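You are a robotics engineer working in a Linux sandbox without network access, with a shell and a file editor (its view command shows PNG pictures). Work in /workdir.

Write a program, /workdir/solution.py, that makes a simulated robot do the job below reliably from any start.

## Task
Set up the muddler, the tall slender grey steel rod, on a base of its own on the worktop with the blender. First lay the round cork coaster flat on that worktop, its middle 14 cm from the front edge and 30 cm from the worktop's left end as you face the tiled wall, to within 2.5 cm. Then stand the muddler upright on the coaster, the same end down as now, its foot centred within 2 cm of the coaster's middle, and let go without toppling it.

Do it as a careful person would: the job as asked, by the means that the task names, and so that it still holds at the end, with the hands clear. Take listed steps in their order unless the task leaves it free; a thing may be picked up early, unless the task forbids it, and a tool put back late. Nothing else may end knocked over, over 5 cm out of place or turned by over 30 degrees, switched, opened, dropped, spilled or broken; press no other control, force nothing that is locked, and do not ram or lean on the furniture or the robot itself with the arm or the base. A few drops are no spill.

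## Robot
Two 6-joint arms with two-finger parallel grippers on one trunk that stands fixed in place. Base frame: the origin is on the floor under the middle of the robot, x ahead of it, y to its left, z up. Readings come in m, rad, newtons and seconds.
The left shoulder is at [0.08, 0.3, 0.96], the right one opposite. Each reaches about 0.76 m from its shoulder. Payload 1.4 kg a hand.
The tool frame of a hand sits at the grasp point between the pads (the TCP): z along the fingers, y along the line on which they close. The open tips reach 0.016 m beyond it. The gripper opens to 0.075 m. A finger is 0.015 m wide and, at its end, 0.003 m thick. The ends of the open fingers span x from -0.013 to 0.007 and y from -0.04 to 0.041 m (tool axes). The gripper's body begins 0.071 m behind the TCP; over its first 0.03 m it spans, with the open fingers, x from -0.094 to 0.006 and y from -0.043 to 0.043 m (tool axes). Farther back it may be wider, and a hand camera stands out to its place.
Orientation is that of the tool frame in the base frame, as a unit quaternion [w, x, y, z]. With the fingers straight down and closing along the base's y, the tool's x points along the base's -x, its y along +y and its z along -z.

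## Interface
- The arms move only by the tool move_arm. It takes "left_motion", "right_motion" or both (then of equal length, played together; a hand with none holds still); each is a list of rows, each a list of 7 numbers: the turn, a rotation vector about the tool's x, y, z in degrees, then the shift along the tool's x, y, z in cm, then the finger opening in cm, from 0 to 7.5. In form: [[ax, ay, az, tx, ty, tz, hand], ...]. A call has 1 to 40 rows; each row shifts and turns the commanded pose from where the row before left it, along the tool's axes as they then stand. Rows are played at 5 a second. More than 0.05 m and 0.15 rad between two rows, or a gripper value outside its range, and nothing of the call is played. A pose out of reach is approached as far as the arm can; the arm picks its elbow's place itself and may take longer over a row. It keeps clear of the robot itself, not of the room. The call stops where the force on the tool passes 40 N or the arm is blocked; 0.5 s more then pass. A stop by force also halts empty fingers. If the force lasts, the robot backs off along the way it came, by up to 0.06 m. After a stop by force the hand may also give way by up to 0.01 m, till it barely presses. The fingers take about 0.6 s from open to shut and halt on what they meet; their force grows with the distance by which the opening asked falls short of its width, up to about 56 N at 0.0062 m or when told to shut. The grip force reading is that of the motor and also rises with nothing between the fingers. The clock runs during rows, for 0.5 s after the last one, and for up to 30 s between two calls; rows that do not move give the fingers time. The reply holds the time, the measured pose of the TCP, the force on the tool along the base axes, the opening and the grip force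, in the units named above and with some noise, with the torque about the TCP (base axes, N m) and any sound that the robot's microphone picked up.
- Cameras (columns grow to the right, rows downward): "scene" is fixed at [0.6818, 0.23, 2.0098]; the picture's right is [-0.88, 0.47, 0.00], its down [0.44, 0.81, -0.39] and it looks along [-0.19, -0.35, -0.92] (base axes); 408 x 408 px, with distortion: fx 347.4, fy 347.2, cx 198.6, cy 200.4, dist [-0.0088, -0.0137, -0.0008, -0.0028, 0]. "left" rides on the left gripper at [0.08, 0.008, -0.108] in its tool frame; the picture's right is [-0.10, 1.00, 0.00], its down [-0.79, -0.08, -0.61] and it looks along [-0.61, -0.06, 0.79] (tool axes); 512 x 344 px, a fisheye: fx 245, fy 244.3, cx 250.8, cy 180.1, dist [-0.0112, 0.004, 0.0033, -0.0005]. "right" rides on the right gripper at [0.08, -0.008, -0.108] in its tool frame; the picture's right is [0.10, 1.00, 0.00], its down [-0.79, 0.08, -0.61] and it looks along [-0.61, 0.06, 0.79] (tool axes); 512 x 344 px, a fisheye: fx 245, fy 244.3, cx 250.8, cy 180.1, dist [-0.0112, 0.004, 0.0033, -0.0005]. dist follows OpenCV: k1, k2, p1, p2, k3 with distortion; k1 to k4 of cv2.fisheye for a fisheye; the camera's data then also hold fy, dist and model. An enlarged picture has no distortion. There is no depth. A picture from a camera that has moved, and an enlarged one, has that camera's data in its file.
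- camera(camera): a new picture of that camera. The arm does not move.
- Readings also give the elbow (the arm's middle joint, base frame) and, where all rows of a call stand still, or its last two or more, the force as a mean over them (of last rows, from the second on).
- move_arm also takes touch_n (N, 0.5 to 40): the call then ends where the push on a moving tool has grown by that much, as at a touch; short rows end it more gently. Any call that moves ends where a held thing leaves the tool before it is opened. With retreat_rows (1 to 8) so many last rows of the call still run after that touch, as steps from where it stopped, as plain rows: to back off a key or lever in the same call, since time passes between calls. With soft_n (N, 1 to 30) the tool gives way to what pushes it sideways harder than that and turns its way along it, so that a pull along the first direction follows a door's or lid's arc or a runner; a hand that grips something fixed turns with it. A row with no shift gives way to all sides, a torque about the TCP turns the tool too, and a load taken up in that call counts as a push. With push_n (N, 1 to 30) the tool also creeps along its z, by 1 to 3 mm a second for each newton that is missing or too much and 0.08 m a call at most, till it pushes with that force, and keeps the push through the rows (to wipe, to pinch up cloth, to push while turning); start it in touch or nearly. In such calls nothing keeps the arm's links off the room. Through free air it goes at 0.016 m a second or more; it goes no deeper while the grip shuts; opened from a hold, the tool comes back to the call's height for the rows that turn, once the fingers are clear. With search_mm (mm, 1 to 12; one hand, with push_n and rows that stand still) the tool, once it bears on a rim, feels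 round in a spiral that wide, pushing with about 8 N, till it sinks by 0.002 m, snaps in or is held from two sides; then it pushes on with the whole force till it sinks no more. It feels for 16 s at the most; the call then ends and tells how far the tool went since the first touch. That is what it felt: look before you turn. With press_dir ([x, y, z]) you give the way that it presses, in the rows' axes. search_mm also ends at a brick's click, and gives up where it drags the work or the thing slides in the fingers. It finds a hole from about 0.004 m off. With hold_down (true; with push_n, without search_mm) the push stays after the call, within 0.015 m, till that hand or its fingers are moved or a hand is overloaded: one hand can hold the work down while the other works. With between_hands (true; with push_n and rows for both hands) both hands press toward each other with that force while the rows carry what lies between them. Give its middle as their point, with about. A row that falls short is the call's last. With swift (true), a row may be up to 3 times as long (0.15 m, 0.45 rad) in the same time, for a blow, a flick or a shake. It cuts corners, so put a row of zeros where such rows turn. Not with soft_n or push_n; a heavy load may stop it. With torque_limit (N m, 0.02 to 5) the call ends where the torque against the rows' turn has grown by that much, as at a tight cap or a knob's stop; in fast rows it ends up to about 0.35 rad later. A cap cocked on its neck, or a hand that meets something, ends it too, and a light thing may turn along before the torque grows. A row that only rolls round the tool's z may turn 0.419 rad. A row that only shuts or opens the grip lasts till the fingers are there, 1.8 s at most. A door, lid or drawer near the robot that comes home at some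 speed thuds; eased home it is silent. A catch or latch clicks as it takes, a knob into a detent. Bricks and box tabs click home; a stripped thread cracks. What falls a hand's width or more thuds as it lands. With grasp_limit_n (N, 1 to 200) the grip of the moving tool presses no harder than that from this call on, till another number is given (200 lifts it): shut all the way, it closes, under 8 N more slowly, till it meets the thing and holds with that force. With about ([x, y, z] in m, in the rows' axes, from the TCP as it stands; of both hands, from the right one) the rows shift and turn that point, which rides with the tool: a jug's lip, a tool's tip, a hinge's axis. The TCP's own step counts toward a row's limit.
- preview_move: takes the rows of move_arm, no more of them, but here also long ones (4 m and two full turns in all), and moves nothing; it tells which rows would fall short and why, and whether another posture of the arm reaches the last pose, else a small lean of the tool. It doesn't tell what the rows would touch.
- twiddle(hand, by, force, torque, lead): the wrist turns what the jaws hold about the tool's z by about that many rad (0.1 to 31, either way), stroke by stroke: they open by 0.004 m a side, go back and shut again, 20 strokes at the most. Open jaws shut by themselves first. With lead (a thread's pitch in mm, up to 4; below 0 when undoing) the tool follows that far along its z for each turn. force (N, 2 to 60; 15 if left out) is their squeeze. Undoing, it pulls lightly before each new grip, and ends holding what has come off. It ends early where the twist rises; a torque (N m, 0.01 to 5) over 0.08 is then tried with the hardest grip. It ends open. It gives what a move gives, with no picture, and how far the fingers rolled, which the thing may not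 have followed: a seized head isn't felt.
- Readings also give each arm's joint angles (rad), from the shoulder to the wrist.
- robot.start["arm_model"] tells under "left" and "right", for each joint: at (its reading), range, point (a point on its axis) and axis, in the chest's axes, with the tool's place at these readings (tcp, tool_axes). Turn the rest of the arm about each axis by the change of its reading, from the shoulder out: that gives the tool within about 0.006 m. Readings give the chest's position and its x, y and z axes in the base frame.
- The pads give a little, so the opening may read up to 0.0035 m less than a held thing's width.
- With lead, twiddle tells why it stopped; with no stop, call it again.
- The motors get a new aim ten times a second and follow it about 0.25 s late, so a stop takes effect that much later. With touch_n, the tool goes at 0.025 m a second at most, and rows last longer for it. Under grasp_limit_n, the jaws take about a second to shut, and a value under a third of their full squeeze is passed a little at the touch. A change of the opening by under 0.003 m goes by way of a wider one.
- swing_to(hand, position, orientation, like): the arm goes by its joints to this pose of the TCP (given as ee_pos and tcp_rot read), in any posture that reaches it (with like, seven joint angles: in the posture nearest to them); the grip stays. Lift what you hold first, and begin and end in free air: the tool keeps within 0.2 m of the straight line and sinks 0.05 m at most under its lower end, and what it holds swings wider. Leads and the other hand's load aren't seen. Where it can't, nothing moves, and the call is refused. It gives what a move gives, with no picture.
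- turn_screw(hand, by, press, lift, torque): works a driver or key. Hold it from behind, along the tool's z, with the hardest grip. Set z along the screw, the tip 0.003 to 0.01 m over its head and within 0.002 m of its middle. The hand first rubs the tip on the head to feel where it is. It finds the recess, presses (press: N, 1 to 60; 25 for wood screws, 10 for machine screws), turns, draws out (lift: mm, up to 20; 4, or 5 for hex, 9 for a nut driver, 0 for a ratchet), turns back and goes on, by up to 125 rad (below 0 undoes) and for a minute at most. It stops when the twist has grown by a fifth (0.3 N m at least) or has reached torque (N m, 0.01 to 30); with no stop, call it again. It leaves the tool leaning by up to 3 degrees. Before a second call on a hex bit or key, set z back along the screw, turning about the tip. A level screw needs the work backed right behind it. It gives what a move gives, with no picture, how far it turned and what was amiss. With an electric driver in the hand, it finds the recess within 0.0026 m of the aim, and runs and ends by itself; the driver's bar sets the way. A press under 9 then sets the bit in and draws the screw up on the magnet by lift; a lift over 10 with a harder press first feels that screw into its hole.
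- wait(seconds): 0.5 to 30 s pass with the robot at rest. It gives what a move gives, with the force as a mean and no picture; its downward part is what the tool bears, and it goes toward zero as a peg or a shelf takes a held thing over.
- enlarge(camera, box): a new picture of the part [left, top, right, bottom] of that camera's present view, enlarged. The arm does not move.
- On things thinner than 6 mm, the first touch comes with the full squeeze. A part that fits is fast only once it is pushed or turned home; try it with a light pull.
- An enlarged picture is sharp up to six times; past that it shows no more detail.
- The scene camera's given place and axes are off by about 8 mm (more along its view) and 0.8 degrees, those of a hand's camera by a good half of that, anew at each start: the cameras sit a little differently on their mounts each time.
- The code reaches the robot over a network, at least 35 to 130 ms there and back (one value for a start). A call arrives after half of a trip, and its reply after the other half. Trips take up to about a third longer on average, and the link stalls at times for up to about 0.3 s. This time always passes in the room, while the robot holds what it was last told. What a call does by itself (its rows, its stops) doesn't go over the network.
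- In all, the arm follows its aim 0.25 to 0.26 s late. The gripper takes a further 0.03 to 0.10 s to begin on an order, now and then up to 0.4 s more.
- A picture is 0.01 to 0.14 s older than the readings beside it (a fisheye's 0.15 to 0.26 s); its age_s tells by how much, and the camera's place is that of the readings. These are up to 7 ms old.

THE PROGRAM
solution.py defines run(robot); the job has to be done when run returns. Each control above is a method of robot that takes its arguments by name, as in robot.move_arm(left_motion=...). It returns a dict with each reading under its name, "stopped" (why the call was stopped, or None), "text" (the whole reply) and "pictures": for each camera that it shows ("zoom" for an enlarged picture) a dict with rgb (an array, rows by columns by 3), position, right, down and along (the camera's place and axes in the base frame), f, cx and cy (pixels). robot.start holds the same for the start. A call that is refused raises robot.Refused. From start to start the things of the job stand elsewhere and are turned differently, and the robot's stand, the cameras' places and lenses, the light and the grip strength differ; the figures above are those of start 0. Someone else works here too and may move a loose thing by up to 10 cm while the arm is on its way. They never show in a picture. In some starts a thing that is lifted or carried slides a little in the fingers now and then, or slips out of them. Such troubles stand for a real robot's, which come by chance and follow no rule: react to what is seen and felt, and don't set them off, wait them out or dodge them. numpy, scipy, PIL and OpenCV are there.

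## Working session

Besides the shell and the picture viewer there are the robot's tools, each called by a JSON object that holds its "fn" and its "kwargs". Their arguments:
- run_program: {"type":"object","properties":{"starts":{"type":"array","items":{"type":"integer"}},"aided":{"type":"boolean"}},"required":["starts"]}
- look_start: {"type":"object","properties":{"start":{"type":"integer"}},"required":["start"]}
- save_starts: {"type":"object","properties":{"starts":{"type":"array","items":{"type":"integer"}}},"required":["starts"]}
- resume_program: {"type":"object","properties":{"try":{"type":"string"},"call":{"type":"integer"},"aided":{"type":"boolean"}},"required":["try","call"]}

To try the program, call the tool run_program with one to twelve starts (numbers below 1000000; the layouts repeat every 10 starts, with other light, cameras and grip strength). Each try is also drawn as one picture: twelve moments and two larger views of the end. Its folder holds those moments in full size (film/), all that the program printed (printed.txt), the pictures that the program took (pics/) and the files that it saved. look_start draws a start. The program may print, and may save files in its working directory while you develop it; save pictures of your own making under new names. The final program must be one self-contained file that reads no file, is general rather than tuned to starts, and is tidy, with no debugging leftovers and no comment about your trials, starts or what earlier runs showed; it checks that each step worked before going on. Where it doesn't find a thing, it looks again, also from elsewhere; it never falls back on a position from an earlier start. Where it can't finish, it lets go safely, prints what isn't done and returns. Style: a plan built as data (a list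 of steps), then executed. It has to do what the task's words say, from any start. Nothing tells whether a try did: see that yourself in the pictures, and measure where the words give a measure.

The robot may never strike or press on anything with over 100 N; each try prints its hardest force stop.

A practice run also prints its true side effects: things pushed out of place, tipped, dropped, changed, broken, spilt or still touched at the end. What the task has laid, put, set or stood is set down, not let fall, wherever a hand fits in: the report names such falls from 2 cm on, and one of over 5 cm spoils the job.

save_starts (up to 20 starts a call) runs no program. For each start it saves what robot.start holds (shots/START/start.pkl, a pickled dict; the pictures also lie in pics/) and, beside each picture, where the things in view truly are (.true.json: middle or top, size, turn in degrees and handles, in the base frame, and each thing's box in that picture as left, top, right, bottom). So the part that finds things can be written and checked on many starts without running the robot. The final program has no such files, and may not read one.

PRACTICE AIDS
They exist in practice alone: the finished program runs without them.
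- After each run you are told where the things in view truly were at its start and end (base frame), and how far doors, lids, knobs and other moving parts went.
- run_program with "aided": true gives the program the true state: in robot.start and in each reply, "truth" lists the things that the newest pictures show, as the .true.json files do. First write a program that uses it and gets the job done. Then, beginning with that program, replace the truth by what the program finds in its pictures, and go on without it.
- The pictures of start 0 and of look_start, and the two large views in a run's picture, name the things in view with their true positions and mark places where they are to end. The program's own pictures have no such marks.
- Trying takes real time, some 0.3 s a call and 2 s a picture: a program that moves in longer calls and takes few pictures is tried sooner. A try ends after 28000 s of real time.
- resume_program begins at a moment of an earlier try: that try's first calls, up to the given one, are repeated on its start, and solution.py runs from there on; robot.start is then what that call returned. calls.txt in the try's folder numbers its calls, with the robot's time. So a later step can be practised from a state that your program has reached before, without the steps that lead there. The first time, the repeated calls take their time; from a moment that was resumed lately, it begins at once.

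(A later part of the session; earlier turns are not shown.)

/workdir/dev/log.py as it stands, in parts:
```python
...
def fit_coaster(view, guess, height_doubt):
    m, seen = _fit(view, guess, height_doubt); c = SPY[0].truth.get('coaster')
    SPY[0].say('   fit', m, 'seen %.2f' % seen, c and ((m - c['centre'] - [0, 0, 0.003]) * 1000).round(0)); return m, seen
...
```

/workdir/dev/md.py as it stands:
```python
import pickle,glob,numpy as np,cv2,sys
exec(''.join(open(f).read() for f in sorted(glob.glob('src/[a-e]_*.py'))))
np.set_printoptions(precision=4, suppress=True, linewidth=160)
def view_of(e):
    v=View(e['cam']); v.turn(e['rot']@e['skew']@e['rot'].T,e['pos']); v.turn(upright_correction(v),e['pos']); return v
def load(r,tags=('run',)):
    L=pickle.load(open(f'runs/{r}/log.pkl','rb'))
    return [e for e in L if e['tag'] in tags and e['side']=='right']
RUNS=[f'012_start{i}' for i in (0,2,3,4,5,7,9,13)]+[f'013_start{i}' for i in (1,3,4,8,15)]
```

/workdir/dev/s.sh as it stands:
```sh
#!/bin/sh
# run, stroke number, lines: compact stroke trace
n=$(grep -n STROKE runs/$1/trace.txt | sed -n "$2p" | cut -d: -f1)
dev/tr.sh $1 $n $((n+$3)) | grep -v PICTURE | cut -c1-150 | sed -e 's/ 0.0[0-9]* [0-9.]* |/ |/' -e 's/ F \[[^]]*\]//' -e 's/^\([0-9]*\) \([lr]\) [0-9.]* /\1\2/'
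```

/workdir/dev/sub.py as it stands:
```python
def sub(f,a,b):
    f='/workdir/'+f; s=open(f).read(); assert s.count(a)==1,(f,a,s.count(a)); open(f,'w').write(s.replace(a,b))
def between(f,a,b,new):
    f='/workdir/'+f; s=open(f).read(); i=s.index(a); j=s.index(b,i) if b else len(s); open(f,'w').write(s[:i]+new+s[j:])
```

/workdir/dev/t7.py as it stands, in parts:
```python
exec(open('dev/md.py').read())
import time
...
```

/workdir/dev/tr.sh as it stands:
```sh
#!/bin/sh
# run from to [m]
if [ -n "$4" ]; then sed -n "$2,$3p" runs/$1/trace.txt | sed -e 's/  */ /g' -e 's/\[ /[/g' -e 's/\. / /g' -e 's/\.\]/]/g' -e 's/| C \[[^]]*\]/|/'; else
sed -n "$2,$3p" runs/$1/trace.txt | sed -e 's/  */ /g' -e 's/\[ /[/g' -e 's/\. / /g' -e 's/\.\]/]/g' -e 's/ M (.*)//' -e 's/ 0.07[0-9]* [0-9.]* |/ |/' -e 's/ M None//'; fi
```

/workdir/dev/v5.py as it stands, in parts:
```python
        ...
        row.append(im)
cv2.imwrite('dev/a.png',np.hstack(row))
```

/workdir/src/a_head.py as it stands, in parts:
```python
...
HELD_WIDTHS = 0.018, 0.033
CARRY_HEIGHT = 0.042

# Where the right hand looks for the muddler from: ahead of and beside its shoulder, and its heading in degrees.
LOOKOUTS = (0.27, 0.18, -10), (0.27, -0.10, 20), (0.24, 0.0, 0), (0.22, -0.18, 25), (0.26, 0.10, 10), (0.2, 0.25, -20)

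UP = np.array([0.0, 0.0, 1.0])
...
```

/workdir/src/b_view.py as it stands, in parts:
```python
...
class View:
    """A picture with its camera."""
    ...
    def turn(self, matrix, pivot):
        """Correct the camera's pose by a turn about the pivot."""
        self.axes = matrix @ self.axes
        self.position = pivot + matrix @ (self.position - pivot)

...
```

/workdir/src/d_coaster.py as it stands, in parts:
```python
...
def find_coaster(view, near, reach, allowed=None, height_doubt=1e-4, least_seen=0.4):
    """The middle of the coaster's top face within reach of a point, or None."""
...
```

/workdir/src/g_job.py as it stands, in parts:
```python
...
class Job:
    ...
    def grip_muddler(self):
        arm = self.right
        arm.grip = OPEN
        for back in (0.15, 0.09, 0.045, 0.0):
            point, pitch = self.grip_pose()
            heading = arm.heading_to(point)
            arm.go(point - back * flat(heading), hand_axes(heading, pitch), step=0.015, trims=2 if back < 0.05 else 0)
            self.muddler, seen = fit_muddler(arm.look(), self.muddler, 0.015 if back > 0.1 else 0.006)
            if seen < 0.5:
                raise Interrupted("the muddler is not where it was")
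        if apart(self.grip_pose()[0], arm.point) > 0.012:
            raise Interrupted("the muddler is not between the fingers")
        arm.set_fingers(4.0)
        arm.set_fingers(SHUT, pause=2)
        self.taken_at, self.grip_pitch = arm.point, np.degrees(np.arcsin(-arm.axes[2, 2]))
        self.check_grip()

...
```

```bash
cd /workdir && python - <<'EOF'
exec(open('/workdir/dev/sub.py').read())
sub('src/g_job.py',"for back in (0.15, 0.09, 0.045, 0.0):","for back, doubt in APPROACH:")
sub('src/g_job.py',"self.muddler, 0.015 if back > 0.1 else 0.006)","self.muddler, doubt)")
sub('src/a_head.py',"CARRY_HEIGHT = 0.042\n","""CARRY_HEIGHT = 0.042

# The stops on the way to the grip: how far short of it, and how far off the muddler's place may still be.
APPROACH = (0.15, 0.03), (0.09, 0.012), (0.045, 0.006), (0.0, 0.004)
""")
EOF
dev/s.sh 016_start27 2 32; echo; dev/s.sh 016_start28 1 34 | tail -22
```

```text
STROKE left h=-40 shift=[34 39]
44l[0.4465 -0.0683 1.01 ] lag [1 3 4] | C [0.475, -0.085] 
 fit [0.4745 -0.0976 0.9193] seen 1.00 [-1 -13 3]
47l[0.4663 -0.0883 0.9637] lag [-1 3 2] | C [0.475, -0.085] 
48l[0.4684 -0.0905 0.9658] lag [2 1 9] | C [0.475, -0.085] 
49l[0.4684 -0.0909 0.9617] lag [2 0 8] | C [0.475, -0.085] 
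50l[0.4674 -0.0901 0.9553] lag [1 1 6] | C [0.475, -0.085] 
51l[0.4681 -0.0905 0.9516] lag [1 1 6] | C [0.475, -0.085] 
52l[0.4683 -0.0912 0.9493] lag [1 -0 8] | C [0.475, -0.085] 
53l[0.4685 -0.0905 0.9454] lag [2 1 8] | C [0.475, -0.085] 
54l[0.4686 -0.0911 0.9415] lag [2 0 8] | C [0.475, -0.085] 
55l[0.4685 -0.0919 0.9393] lag [2 -1 10] | C [0.475, -0.085] 
56l[0.4701 -0.0929 0.9373] lag [3 -2 12] | C [0.476, -0.086] 
57l[0.4719 -0.0948 0.9372] lag [5 -4 16] | C [0.477, -0.087] 
58l[0.4741 -0.0968 0.937 ] lag [7 -6 20] | C [0.479, -0.089] 
 fit [0.4795 -0.103 0.9198] seen 0.81 [1 -14 4]
61l[0.4751 -0.0964 0.9654] lag [1 0 6] | C [0.479, -0.089] 
62l[0.4258 -0.1509 0.9572] lag [1 0 4] | C [0.479, -0.089] 
63l[0.4265 -0.151 0.9515] lag [2 0 9] | C [0.479, -0.089] 
64l[0.4259 -0.1517 0.9378] lag [2 -1 8] | C [0.479, -0.089] 
65l[0.426 -0.1521 0.9341] lag [2 -1 8] | C [0.479, -0.089] 
66l[0.4277 -0.1506 0.9328] lag [1 -4 8] | C [0.479, -0.089] 
67l[0.4291 -0.1492 0.9333] lag [-2 -9 8] | C [0.479, -0.089] 
68l[0.4298 -0.1481 0.9332] lag [-7 -15 8] | C [0.479, -0.089] 
 fit [0.4727 -0.0987 0.9235] seen 0.60 [-6 -10 8]
71l[0.4397 -0.1236 0.9324] lag [-2 -14 2] | C [0.48, -0.089] 
 fit [0.4808 -0.0968 0.9213] seen 0.46 [-0 -9 5]
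 fit [0.4627 -0.0917 0.916 ] seen 0.62 [-18 -4 0]

24l[0.5512 0.1975 0.9509] lag [-0 -1 7] | C [0.565, 0.207] 
25l[0.5516 0.1975 0.9479] lag [0 -1 8] | C [0.565, 0.207] 
26l[0.552 0.1976 0.9431] lag [1 -1 7] | C [0.565, 0.207] 
27l[0.5522 0.1973 0.9393] lag [1 -1 7] | C [0.565, 0.207] 
28l[0.5514 0.1976 0.9347] lag [0 -1 6] | C [0.565, 0.207] 
29l[0.5531 0.197 0.9345] lag [2 -1 10] | C [0.565, 0.207] 
30l[0.5551 0.1967 0.9342] lag [4 -2 14] | C [0.566, 0.207] 
 fit [0.563 0.1996 0.9213] seen 0.76 [-3 -7 5]
33l[0.5539 0.197 0.9564] lag [-1 0 0] | C [0.566, 0.207] 
34l[0.5513 0.2702 0.9449] lag [-1 -1 -5] | C [0.566, 0.207] 
35l[0.5518 0.2703 0.9365] lag [-0 -1 -3] | C [0.566, 0.207] 
36l[0.5514 0.2707 0.9337] lag [-1 -1 -3] | C [0.566, 0.207] 
37l[0.5514 0.2703 0.9302] lag [-1 -2 -4] | C [0.566, 0.207] 
38l[0.5511 0.2677 0.9296] lag [-1 0 -4] | C [0.566, 0.207] 
39l[0.5508 0.2608 0.9295] lag [-2 0 -4] | C [0.566, 0.207] 
40l[0.5514 0.2542 0.9317] lag [-2 0 -2] | C [0.566, 0.205] 
 fit [0.561 0.1938 0.9219] seen 0.75 [-5 -11 6]
43l[0.5515 0.228 0.9355] lag [-0 0 2] | C [0.567, 0.195] 
 fit [0.5647 0.186 0.9213] seen 0.75 [-2 -9 5]
46l[0.5559 0.2209 0.9346] lag [0 1 6] | C [0.567, 0.194] 
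 fit [0.5537 0.1839 0.9239] seen 0.60 [-13 -10 8]
49l[0.5518 0.2185 0.9347] lag [10 1 7] | C [0.566, 0.194] 
```

```bash
cd /workdir && dev/s.sh 016_start28 3 32 | tail -24; echo; dev/s.sh 016_start23 3 32 | tail -20
```

```text
122r[0.5774 -0.0238 0.9664] lag [-1 -0 4] | C [0.583, -0.023] 
123r[0.5765 -0.0234 0.9584] lag [-2 0 0] | C [0.583, -0.023] 
124r[0.577 -0.0235 0.9538] lag [-1 -0 -1] | C [0.583, -0.023] 
125r[0.5773 -0.0229 0.949 ] lag [-1 1 -1] | C [0.583, -0.023] 
126r[0.5768 -0.0238 0.942 ] lag [-1 -0 -4] | C [0.583, -0.023] 
127r[0.5777 -0.023 0.9385] lag [-1 0 -4] | C [0.583, -0.023] 
128r[0.579 -0.022 0.9383] lag [1 1 -0] | C [0.583, -0.023] 
129r[0.5795 -0.022 0.9381] lag [1 1 4] | C [0.583, -0.023] 
130r[0.5807 -0.0216 0.9379] lag [2 2 8] | C [0.583, -0.022] 
131r[0.582 -0.0207 0.9376] lag [4 3 11] | C [0.584, -0.022] 
 fit [0.5883 -0.0189 0.9239] seen 0.75 [4 3 8]
134r[0.5802 -0.0215 0.965 ] lag [-2 -1 6] | C [0.584, -0.022] 
135r[0.5906 -0.0915 0.9456] lag [-1 1 -8] | C [0.584, -0.022] 
136r[0.5906 -0.0914 0.9367] lag [-1 1 -7] | C [0.584, -0.022] 
137r[0.5908 -0.0917 0.9364] lag [-2 1 -6] | C [0.584, -0.022] 
138r[0.591 -0.0913 0.9338] lag [-2 1 -6] | C [0.584, -0.022] 
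139r[0.5904 -0.0898 0.9341] lag [-2 -2 -5] | C [0.584, -0.022] 
140r[0.591 -0.0833 0.9339] lag [-1 -3 -5] | C [0.584, -0.022] 
141r[0.5887 -0.0773 0.9339] lag [-1 -4 -4] | C [0.584, -0.022] 
 fit [0.59 -0.0171 0.9234] seen 0.62 [6 5 7]
 fit [0.586 -0.0372 0.916 ] seen 0.97 [2 -15 0]
145r[0.5882 -0.0529 0.9418] lag [-1 -2 5] | C [0.584, -0.022] 
 fit [0.5879 -0.0173 0.9235] seen 0.83 [4 5 7]
148l[0.2997 0.3004 1.0932] lag [-0 0 3] | C [0.584, -0.022] 

105l[0.457 -0.0317 0.946 ] lag [-1 -2 6] | C [0.46, -0.028] 
106l[0.4571 -0.0322 0.9428] lag [-1 -2 7] | C [0.46, -0.028] 
107l[0.4564 -0.0315 0.9376] lag [-1 -2 5] | C [0.46, -0.028] 
108l[0.4578 -0.0324 0.9358] lag [0 -3 8] | C [0.461, -0.028] 
109l[0.4592 -0.0337 0.9357] lag [2 -4 12] | C [0.461, -0.028] 
110l[0.4611 -0.0351 0.9356] lag [3 -5 15] | C [0.461, -0.028] 
 fit [0.4688 -0.0372 0.9145] seen 0.62 [8 -9 -2]
113l[0.4606 -0.0353 0.9592] lag [-1 -0 2] | C [0.461, -0.028] 
114l[0.4193 -0.0892 0.9534] lag [1 1 2] | C [0.461, -0.028] 
115l[0.4202 -0.0906 0.9484] lag [2 -1 7] | C [0.461, -0.028] 
116l[0.4192 -0.0904 0.9362] lag [1 -1 6] | C [0.461, -0.028] 
117l[0.4191 -0.0901 0.9312] lag [1 -1 5] | C [0.461, -0.028] 
118l[0.4208 -0.0879 0.9308] lag [0 -3 5] | C [0.461, -0.028] 
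119l[0.4217 -0.0873 0.9307] lag [-3 -8 4] | C [0.461, -0.028] 
120l[0.4233 -0.0852 0.931 ] lag [-7 -14 3] | C [0.461, -0.028] 
 fit [0.446 -0.0375 0.9241] seen 0.47 [-15 -9 8]
 fit [0.4502 -0.0327 0.916 ] seen 0.58 [-11 -5 -0]
124l[0.4086 -0.0421 0.9345] lag [-0 -4 -5] | C [0.462, -0.026] 
 fit [0.4865 -0.0365 0.9128] seen 0.42 [24 -10 -3]
 fit [0.4501 -0.0329 0.916 ] seen 0.78 [-12 -7 0]
```

```bash
cd /workdir && cat > dev/v6.py <<'EOF'
exec(open('dev/md.py').read())
ims=[]
for a in sys.argv[1:]:
    r,ns=a.split(':'); L={e['n']:e for e in pickle.load(open(f'runs/{r}/log.pkl','rb'))}
    for n in map(int,ns.split(',')):
        e=L[n]; im=np.ascontiguousarray(np.asarray(e['cam']['rgb'])[::-1,::-1,::-1]); cv2.putText(im,f'{r} {n}',(5,15),0,0.5,(0,255,0),1); ims.append(im)
while len(ims)%3: ims.append(ims[0]*0)
cv2.imwrite('dev/a.png',np.vstack([np.hstack(ims[i:i+3]) for i in range(0,len(ims),3)]))
EOF
python dev/v6.py 016_start23:112,122,126 016_start27:60,70,73
```

```text
(no output)
```

View /workdir/dev/a.png

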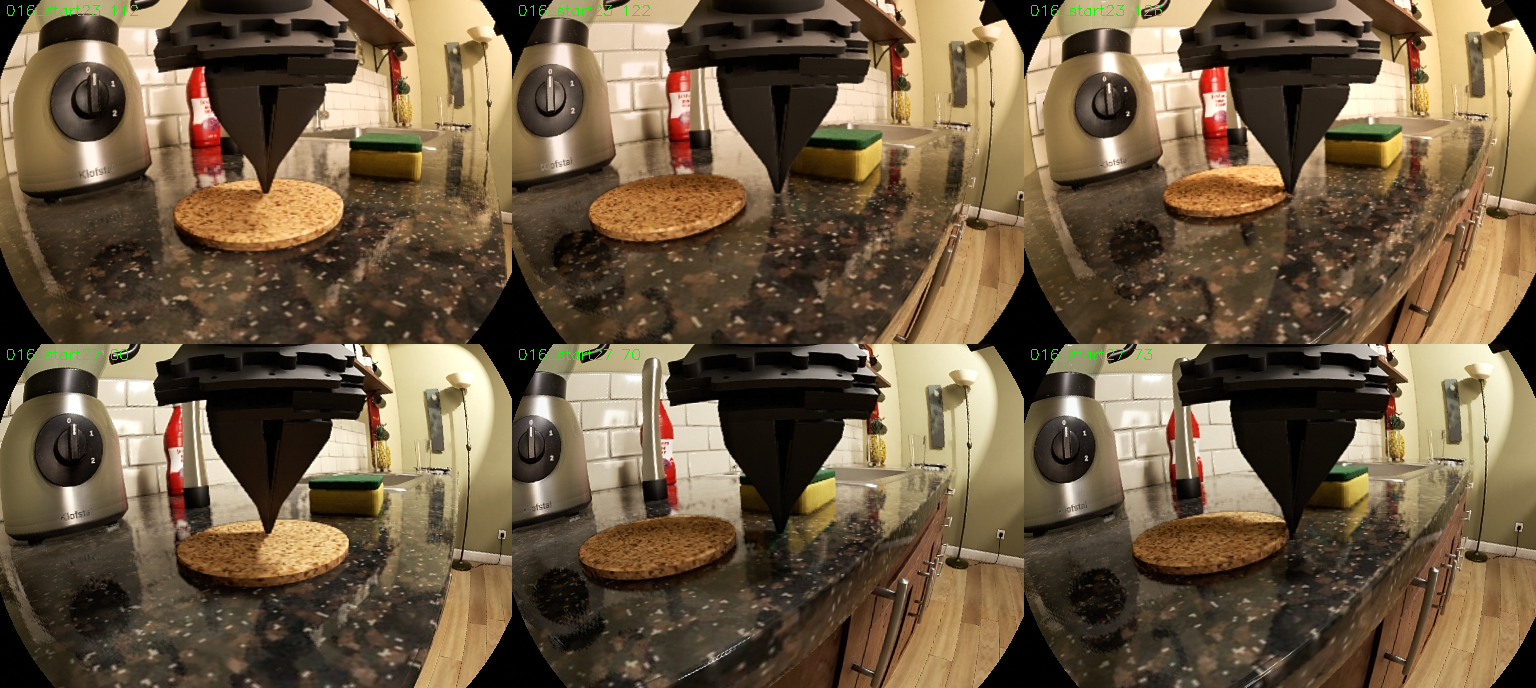

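```bash
cd /workdir && cat > dev/t8.py <<'EOF'
exec(open('dev/md.py').read())
import time
def view_fixed(e):
    v=View(e['cam']); v.turn(e['rot']@e['skew']@e['rot'].T,e['pos']); return v
rng=np.random.default_rng(0); bad=[]; S=[]; SEEN=[]; t0=time.time(); N=0
for r in sorted(glob.glob('runs/01[4-9]_*')+glob.glob('runs/0[2-9]*_*')):
    L=pickle.load(open(r+'/log.pkl','rb')); off=None
    for e in L:
        if e['side']=='scene' or 'coaster' not in e['fresh']: continue
        c=np.array(e['truth']['coaster']['centre'])+0.003*UP
        if e['tag']=='touch_coaster' and e['pos'][2]>0.975:
            m=find_coaster(view_of(e),c,0.05,height_doubt=0.01); off=None if m is None else m-c
        elif e['tag'] in('slide','touch_coaster') and off is not None and (e['n']%2==0 or len(sys.argv)>1):
            v=view_fixed(e); F=[]
            for k in range(2):
                g=c+off+np.append(rng.normal(0,0.006,2),rng.normal(0,0.0015)); m,seen=fit_coaster(v,g,0.003); F.append(m-c); SEEN.append(seen); N+=1
            d=np.linalg.norm(F[0]-F[1]); j=np.linalg.norm(F[0]-off); S.append((d,j,abs(F[0][2]-off[2])))
            if d>0.004 or j>0.012 or seen<0.5: bad.append(f"{r[5:]}:{e['n']} {(F[0]*1000).round()} {(F[1]*1000).round()} off {(off*1000).round()} s{seen:.2f}")
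            else: off=0.5*off+0.5*F[0]
S=np.array(S)*1000; print(len(S),'repeat/jump/z pct50,90,98',np.percentile(S,[50,90,98],axis=0).T.round(1).tolist(),'seen',np.percentile(SEEN,[1,5,50]).round(2),'%.2fs'%((time.time()-t0)/N))
print(len(bad)); print('\n'.join(bad[:14]))
EOF
python dev/t8.py all
```

```text
244 repeat/jump/z pct50,90,98 [[0.1, 0.4, 1.7], [1.5, 3.8, 10.9], [0.4, 1.3, 4.9]] seen [0.47 0.62 0.82] 0.03s
8
016_start23:88 [ 5. -3. -6.] [ 9. -4. -7.] off [ 7. -4. -6.] s0.68
016_start23:122 [-3. -8.  4.] [-3. -8.  4.] off [ 7. -8. -2.] s0.46
016_start23:126 [ 26. -11.  -4.] [-2. -7.  3.] off [ 7. -8. -2.] s0.44
016_start25:32 [-10.  -7.  18.] [-11.  -7.  19.] off [-8. -9. 17.] s0.42
016_start27:70 [-25. -12.  13.] [ -7. -10.   8.] off [  0. -13.   4.] s0.57
016_start27:73 [ 0. -9.  5.] [ 0. -9.  5.] off [  0. -13.   4.] s0.47
016_start27:116 [-11.  -9.   9.] [-11.  -9.   9.] off [  1. -12.   4.] s0.51
016_start27:158 [-13.  -9.   8.] [-12.  -9.   8.] off [ -1. -13.   4.] s0.51
```

```bash
cd /workdir && wc -l src/* && cat src/a_head.py src/b_view.py
```

```text
   92 src/a_head.py
   88 src/b_view.py
   68 src/c_top.py
   61 src/d_coaster.py
   98 src/e_muddler.py
  125 src/f_arm.py
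  403 src/g_job.py
  935 total
"""Slide the cork coaster to its place on the worktop, then stand the muddler on it."""
from dataclasses import dataclass

import cv2
import numpy as np
from scipy.optimize import least_squares
from scipy.spatial.transform import Rotation

# The job: the coaster's middle from the front edge and from the left end (m).
FROM_FRONT, FROM_LEFT = 0.14, 0.30
COASTER_LEEWAY = 0.019

# Sizes of the things (m).
TOP = 0.91
COASTER_RADIUS, COASTER_THICKNESS = 0.05, 0.006
MUDDLER_HEIGHT, HEAD_HEIGHT, HEAD_RADIUS = 0.205, 0.031, 0.0175
MUDDLER_PROFILE = ((HEAD_HEIGHT, 0.033, 0.06, 0.085, 0.11, 0.14, 0.17, 0.183, 0.195),
                   (HEAD_RADIUS, 0.0165, 0.0145, 0.0126, 0.0115, 0.0125, 0.0139, 0.0141, 0.0122))

# Finger openings (cm), and the place of a hand's camera in its tool frame (m).
OPEN, SHUT = 7.5, 0.0
HAND_CAMERA = np.array([0.08, 0.0, -0.108])

# The coaster is wider than the gripper, so it is slid with the side of the shut fingertips.
SLIDE_PITCH = 50
TIP_AHEAD, TIP_BELOW = 0.010, 0.02
CONTACT = COASTER_RADIUS + 0.004
RUN_UP, HOVER = 0.018, 0.0018
MAX_SLANT = np.radians(25)
SLIDE_HEADINGS = {"left": np.radians(range(-45, 46, 5)), "right": np.radians(range(-20, 41, 5))}

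# The muddler is held from the side, just above its waist.
GRIP_HEIGHT, GRIP_DEPTH = 0.135, 0.004
HELD_WIDTHS = 0.018, 0.033
CARRY_HEIGHT = 0.042

# The stops on the way to the grip: how far short of it, and how far off the muddler's place may still be.
APPROACH = (0.15, 0.03), (0.09, 0.012), (0.045, 0.006), (0.0, 0.004)

# Where the right hand looks for the muddler from: ahead of and beside its shoulder, and its heading in degrees.
LOOKOUTS = (0.27, 0.18, -10), (0.27, -0.10, 20), (0.24, 0.0, 0), (0.22, -0.18, 25), (0.26, 0.10, 10), (0.2, 0.25, -20)

UP = np.array([0.0, 0.0, 1.0])


class GiveUp(Exception):
    """A step cannot be finished."""


class Interrupted(Exception):
    """A move or a try at a step did not go as planned."""


# ---------------------------------------------------------------- geometry

def flat(heading):
    """The level unit vector with this heading."""
    return np.stack([np.cos(heading), np.sin(heading), np.zeros_like(heading)], -1)


def heading_of(vector):
    return np.arctan2(vector[1], vector[0])


def wrapped(angle):
    return (angle + np.pi) % (2 * np.pi) - np.pi


def at_height(point, z):
    return np.array([point[0], point[1], z])


def apart(a, b):
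    """The level distance between two points."""
    return np.hypot(a[0] - b[0], a[1] - b[1])


def turn_matrix(vector):
    return Rotation.from_rotvec(vector).as_matrix()


def turn_vector(matrix):
    return Rotation.from_matrix(matrix).as_rotvec()


def hand_axes(heading, pitch):
    """Tool axes with the fingers pitched down by so many degrees, closing on a level line."""
    pitch = np.radians(pitch)
    z = np.cos(pitch) * flat(heading) - np.sin(pitch) * UP
    y = np.cross(UP, flat(heading))
    return np.column_stack([np.cross(y, z), y, z])


# ---------------------------------------------------------------- pictures

class View:
    """A picture with its camera."""

    def __init__(self, picture):
        self.rgb = np.asarray(picture["rgb"], np.float32) / 255
        self.position = np.array(picture["position"], float)
        self.axes = np.column_stack([picture[k] for k in ("right", "down", "along")]).astype(float)
        self.focal = np.array([picture["f"], picture.get("fy", picture["f"])], float)
        self.centre = np.array([picture["cx"], picture["cy"]], float)
        self.fisheye = picture.get("model") == "fisheye"
        self.dist = np.array(picture.get("dist", np.zeros(5)), float)

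    def turn(self, matrix, pivot):
        """Correct the camera's pose by a turn about the pivot."""
        self.axes = matrix @ self.axes
        self.position = pivot + matrix @ (self.position - pivot)

    def _fisheye_gain(self, angle):
        return 1 + sum(k * angle ** (2 * i + 2) for i, k in enumerate(self.dist))

    def project(self, points):
        x, y, z = np.moveaxis((points - self.position) @ self.axes, -1, 0)
        if self.fisheye:
            off_axis = np.hypot(x, y) + 1e-12
            angle = np.arctan2(off_axis, z)
            scale = angle * self._fisheye_gain(angle) / off_axis
            a, b = x * scale, y * scale
        else:
            k1, k2, p1, p2, k3 = self.dist
            x, y = x / np.maximum(z, 1e-3), y / np.maximum(z, 1e-3)
            r = np.minimum(x * x + y * y, 1.0)
            scale = 1 + k1 * r + k2 * r ** 2 + k3 * r ** 3
            a = x * scale + 2 * p1 * x * y + p2 * (r + 2 * x * x)
            b = y * scale + p1 * (r + 2 * y * y) + 2 * p2 * x * y
        return self.centre + self.focal * np.stack([a, b], -1)

    def rays(self, pixels):
        """Unit directions, in the base frame, of the pixels of a hand camera."""
        plane = (pixels - self.centre) / self.focal
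        radius = angle = np.linalg.norm(plane, axis=-1, keepdims=True) + 1e-12
        for _ in range(5):
            angle = radius / self._fisheye_gain(angle)
        return np.concatenate([plane / radius * np.sin(angle), np.cos(angle)], -1) @ self.axes.T

    def at_pixels(self, pixels):
        """Colours at a two-dimensional array of pixels; NaN outside the picture."""
        return cv2.remap(self.rgb, pixels.astype(np.float32), None, cv2.INTER_LINEAR,
                         borderValue=(np.nan,) * 3)

    def colours(self, points):
        return self.at_pixels(self.project(points))


def upright_correction(view):
    """The turn that lines a hand picture's straight edges up with the room's axes."""
    grey = cv2.resize(np.uint8(view.rgb.mean(2) * 255), None, fx=2, fy=2, interpolation=cv2.INTER_CUBIC)
    found = cv2.createLineSegmentDetector(cv2.LSD_REFINE_STD, 0.8, 0.6, 1.0).detect(grey)[0]
    if found is None:
        return np.eye(3)
    ends = (found.reshape(-1, 2, 2) + 0.5) / 2 - 0.5
    length = np.linalg.norm(ends[:, 0] - ends[:, 1], axis=1)
    across, down = (ends.mean(1) - view.centre).T
    on_gripper = (down > -40) & (np.abs(across) < 75 + (down + 40) * 0.95)
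    keep = (length > 8) & (np.hypot(across, down) < 245) & ~on_gripper
    normals = np.cross(view.rays(ends[keep, 0]), view.rays(ends[keep, 1]))
    normals /= np.linalg.norm(normals, axis=1, keepdims=True)
    turn = np.eye(3)
    for spread in np.radians([6, 5, 4, 3, 3, 2, 2, 1.5, 1.5, 1, 1, 1, 1, 1]):
        turned = normals @ turn.T
        axis = np.eye(3)[np.abs(turned).argmin(1)]
        misfit = (turned * axis).sum(1)
        slope = np.cross(turned, axis)
        weighted = slope.T * np.minimum(length[keep], 40) / 10 / (1 + (misfit / spread) ** 2) ** 2
        step = np.linalg.solve(weighted @ slope + 0.1 * np.eye(3), weighted @ misfit + 0.1 * turn_vector(turn))
        turn = turn_matrix(-step) @ turn
    return turn


def grid(origin, first, second, first_steps, second_steps):
    return origin + first_steps[:, None, None] * first + second_steps[None, :, None] * second


def blurred(values, rows, columns):
    return cv2.blur(np.asarray(values, np.float32), (columns, rows), borderType=cv2.BORDER_REPLICATE)
```

```bash
cd /workdir && cat src/c_top.py src/d_coaster.py
```

```text
# ---------------------------------------------------------------- the worktop

@dataclass
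class Worktop:
    """The front left corner, and the unit vectors towards the wall and along the front edge."""
    corner: np.ndarray
    inward: np.ndarray
    rightward: np.ndarray

    def point(self, depth, along):
        return self.corner + depth * self.inward + along * self.rightward

    def measure(self, points):
        """Distances from the front edge and from the left end."""
        return (points - self.corner) @ self.inward, (points - self.corner) @ self.rightward

    def under(self, points, margin=0.0):
        depth, along = self.measure(points)
        return (depth > margin) & (along > margin)


def tone(colours):
    """Lightness and two tints, scaled so that a step of 1 is a plain difference."""
    red, green, blue = np.moveaxis(np.log(colours + 0.04), -1, 0)
    return np.stack([(red + green + blue) / 3 / 0.5, (red + green - 2 * blue) / 0.3, (red - green) / 0.15], -1)


def find_worktop(view):
    """The worktop in a scene picture, or None."""
    ahead = view.colours(grid(TOP * UP, flat(0.0), flat(np.pi / 2), np.arange(0.45, 0.85, 0.004),
                              np.arange(-0.3, 0.2, 0.004)))
    stone = np.nanmedian(tone(blurred(ahead, 5, 5)).reshape(-1, 3), axis=0)

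    def unlike_stone(colours):
        return np.linalg.norm(tone(blurred(colours, 3, 9)) - stone, axis=-1)

    def stone_ends(colours):
        unlike = unlike_stone(colours)
        outside, inside = np.roll(unlike, 2, 0), np.roll(unlike, -2, 0)
        return np.tanh((outside - inside) / 1.5) / (1 + (np.roll(unlike, -4, 0) / 1.2) ** 4)

    def sharpness(colours):
        slope = np.linalg.norm(np.gradient(blurred(colours, 3, 9), axis=0), axis=-1)
        return slope / (slope.max(0) + 0.01) / (1 + (np.roll(unlike_stone(colours), -6, 0) / 1.5) ** 4)

    def best_line(measure, start, along, inward, offsets):
        colours = view.colours(grid(start, inward, along, offsets, np.arange(0.01, 0.5, 0.003)))
        seen = blurred(np.isnan(colours[..., 0]), 9, 9) < 1e-3
        strength = (measure(np.nan_to_num(colours)) * seen).mean(1)[4:-4]
        return strength.max(), start + offsets[4:-4][strength.argmax()] * inward

    def best_corner(measure, start, yaws, offsets):
        fits = []
        for yaw in yaws:
            inward, rightward = flat(yaw), flat(yaw - np.pi / 2)
            front, corner = best_line(measure, start, rightward, inward, offsets)
            left, corner = best_line(measure, corner, inward, rightward, offsets)
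            fits.append((front + left, min(front, left), Worktop(corner, inward, rightward)))
        return max(fits, key=lambda fit: fit[0])[1:]

    strength, rough = best_corner(stone_ends, np.array([0.42, 0.25, TOP]), np.radians(np.arange(-8, 8.1, 0.8)),
                                  np.arange(-0.25, 0.25, 0.003))
    if strength < 0.1:
        return None
    yaws = heading_of(rough.inward) + np.radians(np.arange(-1.2, 1.3, 0.2))
    return best_corner(sharpness, rough.corner, yaws, np.arange(-0.018, 0.02, 0.001))[1]


# ---------------------------------------------------------------- the coaster

def corkiness(colours):
    red, green, blue = np.moveaxis(colours, -1, 0)
    return np.minimum(red, 1.3 * green) - blue


def fit_coaster(view, guess, height_doubt):
    """Fit the rim near the guess. Gives the middle of the top face and the share of the rim that was seen."""
    angles = np.linspace(0, 2 * np.pi, 72, endpoint=False)
    outward = flat(angles)
    middle = np.array(guess, float)
    for reach in (0.016, 0.009, 0.005):
        facing = outward @ (view.position - middle) > COASTER_RADIUS
        rim = COASTER_RADIUS * outward - np.outer(facing, UP) * COASTER_THICKNESS / 2
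        pixels = view.project(middle + rim)
        along = np.roll(pixels, -1, 0) - np.roll(pixels, 1, 0)
        along /= np.linalg.norm(along, axis=1, keepdims=True)
        normal = along[:, ::-1] * [1, -1]
        normal *= np.sign(((pixels - view.project(middle)) * normal).sum(1, keepdims=True))
        per_metre = view.focal[0] / np.linalg.norm(middle - view.position)
        offsets = np.linspace(-1, 1, 41) * max(3.0, reach * per_metre)
        cork = np.mean([corkiness(view.at_pixels((pixels + side * along)[:, None] + offsets[:, None] * normal[:, None]))
                        for side in (-1, 0, 1)], axis=0)
        level = np.nanmedian(corkiness(view.colours(middle + np.array([0.5, 0.7])[:, None, None] * rim)))
        if not level > 0.1:
            return middle, 0.0
        cork = blurred(np.nan_to_num(np.clip(cork / level, 0, 0.9), nan=0.5), 1, 5)
        drop = cork[:, :-8] - cork[:, 8:]
        clear = drop.max(1) > 0.25
        edge = pixels + offsets[4:-4][drop.argmax(1)][:, None] * normal
        weight = clear * np.where(facing, 0.4, 1.0)

        def misses(point):
            return ((view.project(point + rim) - edge) * normal).sum(1)

        def residuals(point):
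            return np.append(weight * misses(point), (point[2] - guess[2]) / height_doubt)

        middle = least_squares(residuals, middle, loss="soft_l1", f_scale=0.7, x_scale=0.01).x
    return middle, np.mean(clear & (np.abs(misses(middle)) < max(1.0, 0.002 * per_metre)))


def find_coaster(view, near, reach, allowed=None, height_doubt=1e-4, least_seen=0.4):
    """The middle of the coaster's top face within reach of a point, or None."""
    pitch = 0.003
    steps = np.arange(-reach - 0.07, reach + 0.07, pitch)
    points = grid(near, flat(0.0), flat(np.pi / 2), steps, steps)
    cork = np.nan_to_num(np.clip(corkiness(view.colours(points)), 0, 0.35)).astype(np.float32)
    radius = np.hypot(*np.mgrid[-23:24, -23:24]) * pitch
    disc, ring = radius < COASTER_RADIUS - 0.004, np.abs(radius - COASTER_RADIUS - 0.011) < 0.007
    score = cv2.filter2D(cork, -1, disc / disc.sum() - ring / ring.sum())
    score[np.linalg.norm(points - near, axis=-1) > reach] = 0
    if allowed is not None:
        score[~allowed(points)] = 0
    if score.max() < 0.05:
        return None
    middle, seen = fit_coaster(view, points[np.unravel_index(score.argmax(), score.shape)], height_doubt)
    return middle if seen > least_seen else None
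```

```bash
cd /workdir && cat src/e_muddler.py src/f_arm.py
```

```text
# ---------------------------------------------------------------- the muddler

def muddler_radius(height):
    return np.interp(height, *MUDDLER_PROFILE)


def steel_edge(inside, outside, full):
    """How plainly (-1 to 1) grey steel ends against something lighter or redder; full is the step that counts whole."""
    (red_in, green_in, _), (red_out, green_out, _) = (np.moveaxis(np.log(c + 0.08), -1, 0) for c in (inside, outside))
    step = np.maximum(red_out - red_in, (red_out - green_out) - (red_in - green_in) - 0.05)
    return np.nan_to_num(np.tanh(step / full) * (red_in - green_in < 0.55))


def rod_likeness(view, feet):
    """For a row of places on the worktop: how much the picture looks as if the muddler stood there (0 to 1)."""
    away = (feet - view.position) * [1, 1, 0]
    distance = np.linalg.norm(away, axis=-1, keepdims=True)
    sideways = np.cross(away / distance, UP)[:, None]
    margin = 1.8 * distance / view.focal[0]

    def colours(heights, offsets):
        return view.colours(feet[:, None] + heights[:, None] * UP + offsets[..., None] * sideways)

    def flank(sign):
        heights = np.linspace(0.07, 0.18, 12)
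        return steel_edge(*(colours(heights, sign * (muddler_radius(heights) + gap)) for gap in (-margin, margin)), 0.15)

    def band(height):
        return colours(np.full(5, height), np.linspace(-0.011, 0.011, 5)[None])

    shaft = np.minimum(flank(-1), flank(1)).mean(1)
    ends = steel_edge(band(0.175), band(0.235), 0.15)[:, [0, -1]].min(1)
    black_head = steel_edge(1.3 * band(0.015), band(0.06), 0.15).mean(1)
    return np.maximum(shaft, 0) * (0.2 + 0.5 * np.maximum(ends, 0) + 0.3 * np.maximum(black_head, 0))


def find_muddler(views, near, reach, allowed):
    """The place within reach of a point where the pictures agree on the muddler's foot, or None."""
    steps = np.arange(-reach, reach, 0.003)
    feet = grid(near, flat(0.0), flat(np.pi / 2), steps, steps)
    candidates = allowed(feet)
    scores = np.zeros((len(views), *candidates.shape), np.float32)
    for score, view in zip(scores, views):
        score[candidates] = np.concatenate([rod_likeness(view, part) for part in np.array_split(feet[candidates], 8)])
        score[:] = 0.25 * score + 0.75 * cv2.dilate(score, np.ones((5, 5), np.uint8))
    agreed = scores.mean(0)
    find_muddler.info = agreed, scores, feet
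    return feet[np.unravel_index(agreed.argmax(), agreed.shape)] if agreed.max() > 0.6 else None


def fit_muddler(view, guess, doubt):
    """Fit the outline near the guess, whose distance and height may be off by the doubt.

    Gives the middle of the foot and the share of the flanks that was seen.
    """
    away = flat(heading_of(guess - view.position))
    sideways = np.cross(away, UP)
    heights, signs = np.tile(np.linspace(0.05, 0.185, 20), 2)[:, None], np.repeat([-1, 1], 20)[:, None]
    pair = np.array([[-1], [1]])
    flanks = heights * UP + signs * muddler_radius(heights) * sideways
    shoulders = (MUDDLER_HEIGHT - 0.003) * UP + 0.0085 * pair * sideways - 0.004 * away
    collar = HEAD_HEIGHT * UP + 0.008 * pair * sideways - 0.0145 * away
    outline = np.vstack([flanks, shoulders, collar])
    outward = np.vstack([signs * sideways, 0.8 * UP + 0.6 * pair * sideways, UP, UP])
    weights = np.append(np.full(40, 1 / 40), np.full(4, 0.1))
    pixel = apart(guess, view.position) / view.focal[0]

    def edges(feet, margin):
        return steel_edge(*(view.colours(feet[:, None] + outline + gap * outward) for gap in (-margin, margin)), 0.4)

    row = guess + np.outer(np.arange(-0.03, 0.03, 0.0005), sideways)
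    foot = row[blurred(rod_likeness(view, row)[None], 1, 7).argmax()]
    for across, along, margin in ((0.003, doubt, 1.6 * pixel), (0.001, doubt / 6, 1.1 * pixel)):
        steps = np.meshgrid(np.linspace(-across, across, 9), *[np.linspace(-along, along, 25)] * 2)
        feet = foot + np.stack(steps, -1).reshape(-1, 3) @ [sideways, away, UP]
        strain = (((feet - guess) @ np.column_stack([away, UP]) / doubt) ** 2).sum(1)
        foot = feet[(edges(feet, margin) @ weights - 0.02 * strain).argmax()]
    return foot, np.mean(edges(foot[None], 1.6 * pixel)[0, :40] > 0.25)


def foot_on_coaster(view, middle):
    """From the coaster's middle to the middle of the black foot that stands on it, or None."""
    pitch = 0.001
    steps = np.arange(-0.09, 0.0905, pitch)
    away = flat(heading_of(middle - view.position))
    points = grid(middle, away, np.cross(UP, away), steps, steps)
    inside = np.linalg.norm(points - middle, axis=-1) < COASTER_RADIUS - 0.004
    cork = np.nan_to_num(corkiness(view.colours(points)))
    hidden = np.where(inside, 1 - 2 * np.clip(cork / np.percentile(cork[inside], 75) / 0.7, 0, 1), 0)
    ahead, aside = np.mgrid[-80:81, -80:81] * pitch
    covered = np.hypot(np.minimum(ahead, 0), aside) < HEAD_RADIUS
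    match = cv2.filter2D(hidden, -1, covered.astype(float), borderType=cv2.BORDER_CONSTANT) * inside
    unexplained = (np.maximum(hidden, 0).sum() - match.max()) / inside.sum()
    foot_on_coaster.info = match.max() * pitch ** 2 / (np.pi * HEAD_RADIUS ** 2), unexplained
    if match.max() * pitch ** 2 < np.pi * HEAD_RADIUS ** 2 / 3:
        return None
    return points[np.unravel_index(match.argmax(), match.shape)] - middle

# ---------------------------------------------------------------- the arms

class Arm:
    """One arm. Orientations are the true ones, as far as its camera has shown how the readings are skewed."""

    def __init__(self, robot, side):
        self.robot, self.side = robot, side
        self.reading = robot.start
        joints = np.array(robot.start["arm_model"][side]["point"]) + robot.start["chest position"]
        self.base = at_height(joints[0], joints[1][2])
        self.skew = np.eye(3)
        self.offset = np.zeros(3)  # from where the scene camera shows a thing to where this hand finds it
        self.grip = OPEN
        self.aim, self.aim_axes = self.point, self.read_axes
        self.lead = np.zeros(3)

    @property
    def point(self):
        return np.array(self.reading[self.side + "_ee_pos"])

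    @property
    def read_axes(self):
        return Rotation.from_quat(np.roll(self.reading[self.side + "_tcp_rot"], -1)).as_matrix()

    @property
    def axes(self):
        return self.read_axes @ self.skew

    @property
    def opening(self):
        return self.reading[self.side + "_opening"]

    def heading_to(self, point):
        return heading_of(point - self.base)

    def reaches(self, point, axes):
        """Whether the pose leaves the elbow a little bent and the wrist well inside its range."""
        wrist = point - 0.044 * axes[:, 0] - 0.167 * axes[:, 2]
        out = flat(self.heading_to(wrist))
        in_plane = out * (axes[:, 2] @ out) + UP * axes[2, 2]
        forearm_end = wrist - 0.0737 * in_plane / np.linalg.norm(in_plane)
        return np.linalg.norm(forearm_end - self.base - 0.02 * out) < 0.5 and np.linalg.norm(in_plane) > 0.5

    def send(self, aim, aim_axes, step=0.03, pause=0):
        """Move the commanded pose on a straight line, then hold for so many rows."""
        turn = turn_vector(self.aim_axes.T @ aim_axes)
        count = max(1, int(np.ceil(max(np.linalg.norm(aim - self.aim) / step, np.linalg.norm(turn) / 0.1))))
        rows = [[*np.degrees(turn / count),
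                 *(self.aim_axes @ turn_matrix(turn * i / count)).T @ (aim - self.aim) / count * 100, self.grip]
                for i in range(count)]
        rows = np.array(rows + [[0] * 6 + [self.grip]] * pause, float).tolist()
        self.aim, self.aim_axes = aim, aim_axes
        for first in range(0, len(rows), 40):
            self.reading = self.robot.move_arm(**{self.side + "_motion": rows[first:first + 40]})
            if self.reading["stopped"] or "out of reach" in self.reading["text"]:
                self.aim, self.aim_axes = self.point, self.read_axes
                raise Interrupted(self.reading["stopped"] or "a pose was out of reach")

    def shift(self, by, step=0.03):
        self.send(self.aim + by, self.aim_axes, step)

    def trim(self, point, axes, times):
        """Make up for the give in the joints."""
        for _ in range(times):
            turn = turn_vector(axes @ self.axes.T)
            if np.linalg.norm(point - self.point) < 0.003 and np.linalg.norm(turn) < 0.015:
                break
            self.send(self.aim + point - self.point, turn_matrix(turn) @ self.aim_axes, 0.01)

    def go(self, point, axes, step=0.03, trims=0):
        self.lead = np.zeros(3)
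        self.send(point, axes @ self.skew.T, step)
        self.trim(point, axes, trims)

    def carry(self, point, axes, step=0.012, trims=0):
        """Like go, but keeping the lead that the command has over the loaded hand."""
        self.send(point + (self.aim - self.point) * UP, axes @ self.axes.T @ self.aim_axes, step)
        self.trim(point, axes, trims)

    def set_fingers(self, grip, pause=0):
        self.grip = grip
        self.send(self.aim, self.aim_axes, pause=pause)

    def look(self, relevel=True):
        """A picture of the hand's camera, with its pose corrected."""
        self.reading = self.robot.wait(seconds=0.5)
        view = View(self.robot.camera(camera=self.side)["pictures"][self.side])
        view.turn(self.axes @ self.read_axes.T, self.point)
        if relevel:
            correction = upright_correction(view)
            view.turn(correction, self.point)
            self.skew = self.read_axes.T @ correction @ self.axes
        return view

    def feel_down(self, lowest, highest=np.inf, axes=None):
        """Sink in small steps till the hand bears on something. Tells whether it did so between these heights.

        With axes, the hand keeps that orientation while the wrist is relieved of its load.
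        """
        stalls = 0
        while self.point[2] > lowest and self.point[2] - self.aim[2] < 0.03:
            before = self.point[2]
            turn = np.zeros(3) if axes is None else turn_vector(axes @ self.axes.T)
            self.send(self.aim - 0.004 * UP, turn_matrix(turn) @ self.aim_axes)
            stalls = stalls + 1 if before - self.point[2] < 0.0015 else 0
            if stalls >= 2 and self.point[2] < highest and self.point[2] - self.aim[2] > 0.008:
                return True
        return False

    def skim(self, point, axes):
        """Take a short step close over the worktop; a hand that lags as if it dragged is raised a little."""
        aim = point + self.lead
        self.send(aim, turn_matrix(0.5 * turn_vector(axes @ self.axes.T)) @ self.aim_axes, 0.005)
        drag = max(0.0, apart(aim, self.point) - 0.007)
        lead = self.lead + (point - self.point) * [0.4, 0.4, 0.8] + 0.25 * drag * UP
        self.lead = np.clip(lead, [-0.005, -0.005, -0.012], [0.005, 0.005, 0.012])

    def rest(self):
        """Rise clear of the worktop and draw back in front of the shoulder, facing the tiles."""
        if self.point[2] < TOP + 0.08:
            inward = max(0.0, apart(self.point, self.base) - 0.5) / 2 * flat(self.heading_to(self.point))
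            self.go(at_height(self.point - inward, TOP + 0.085), self.axes)
        self.go(at_height(self.base + [0.24, 0, 0], TOP + 0.18), hand_axes(0.0, 20))
```

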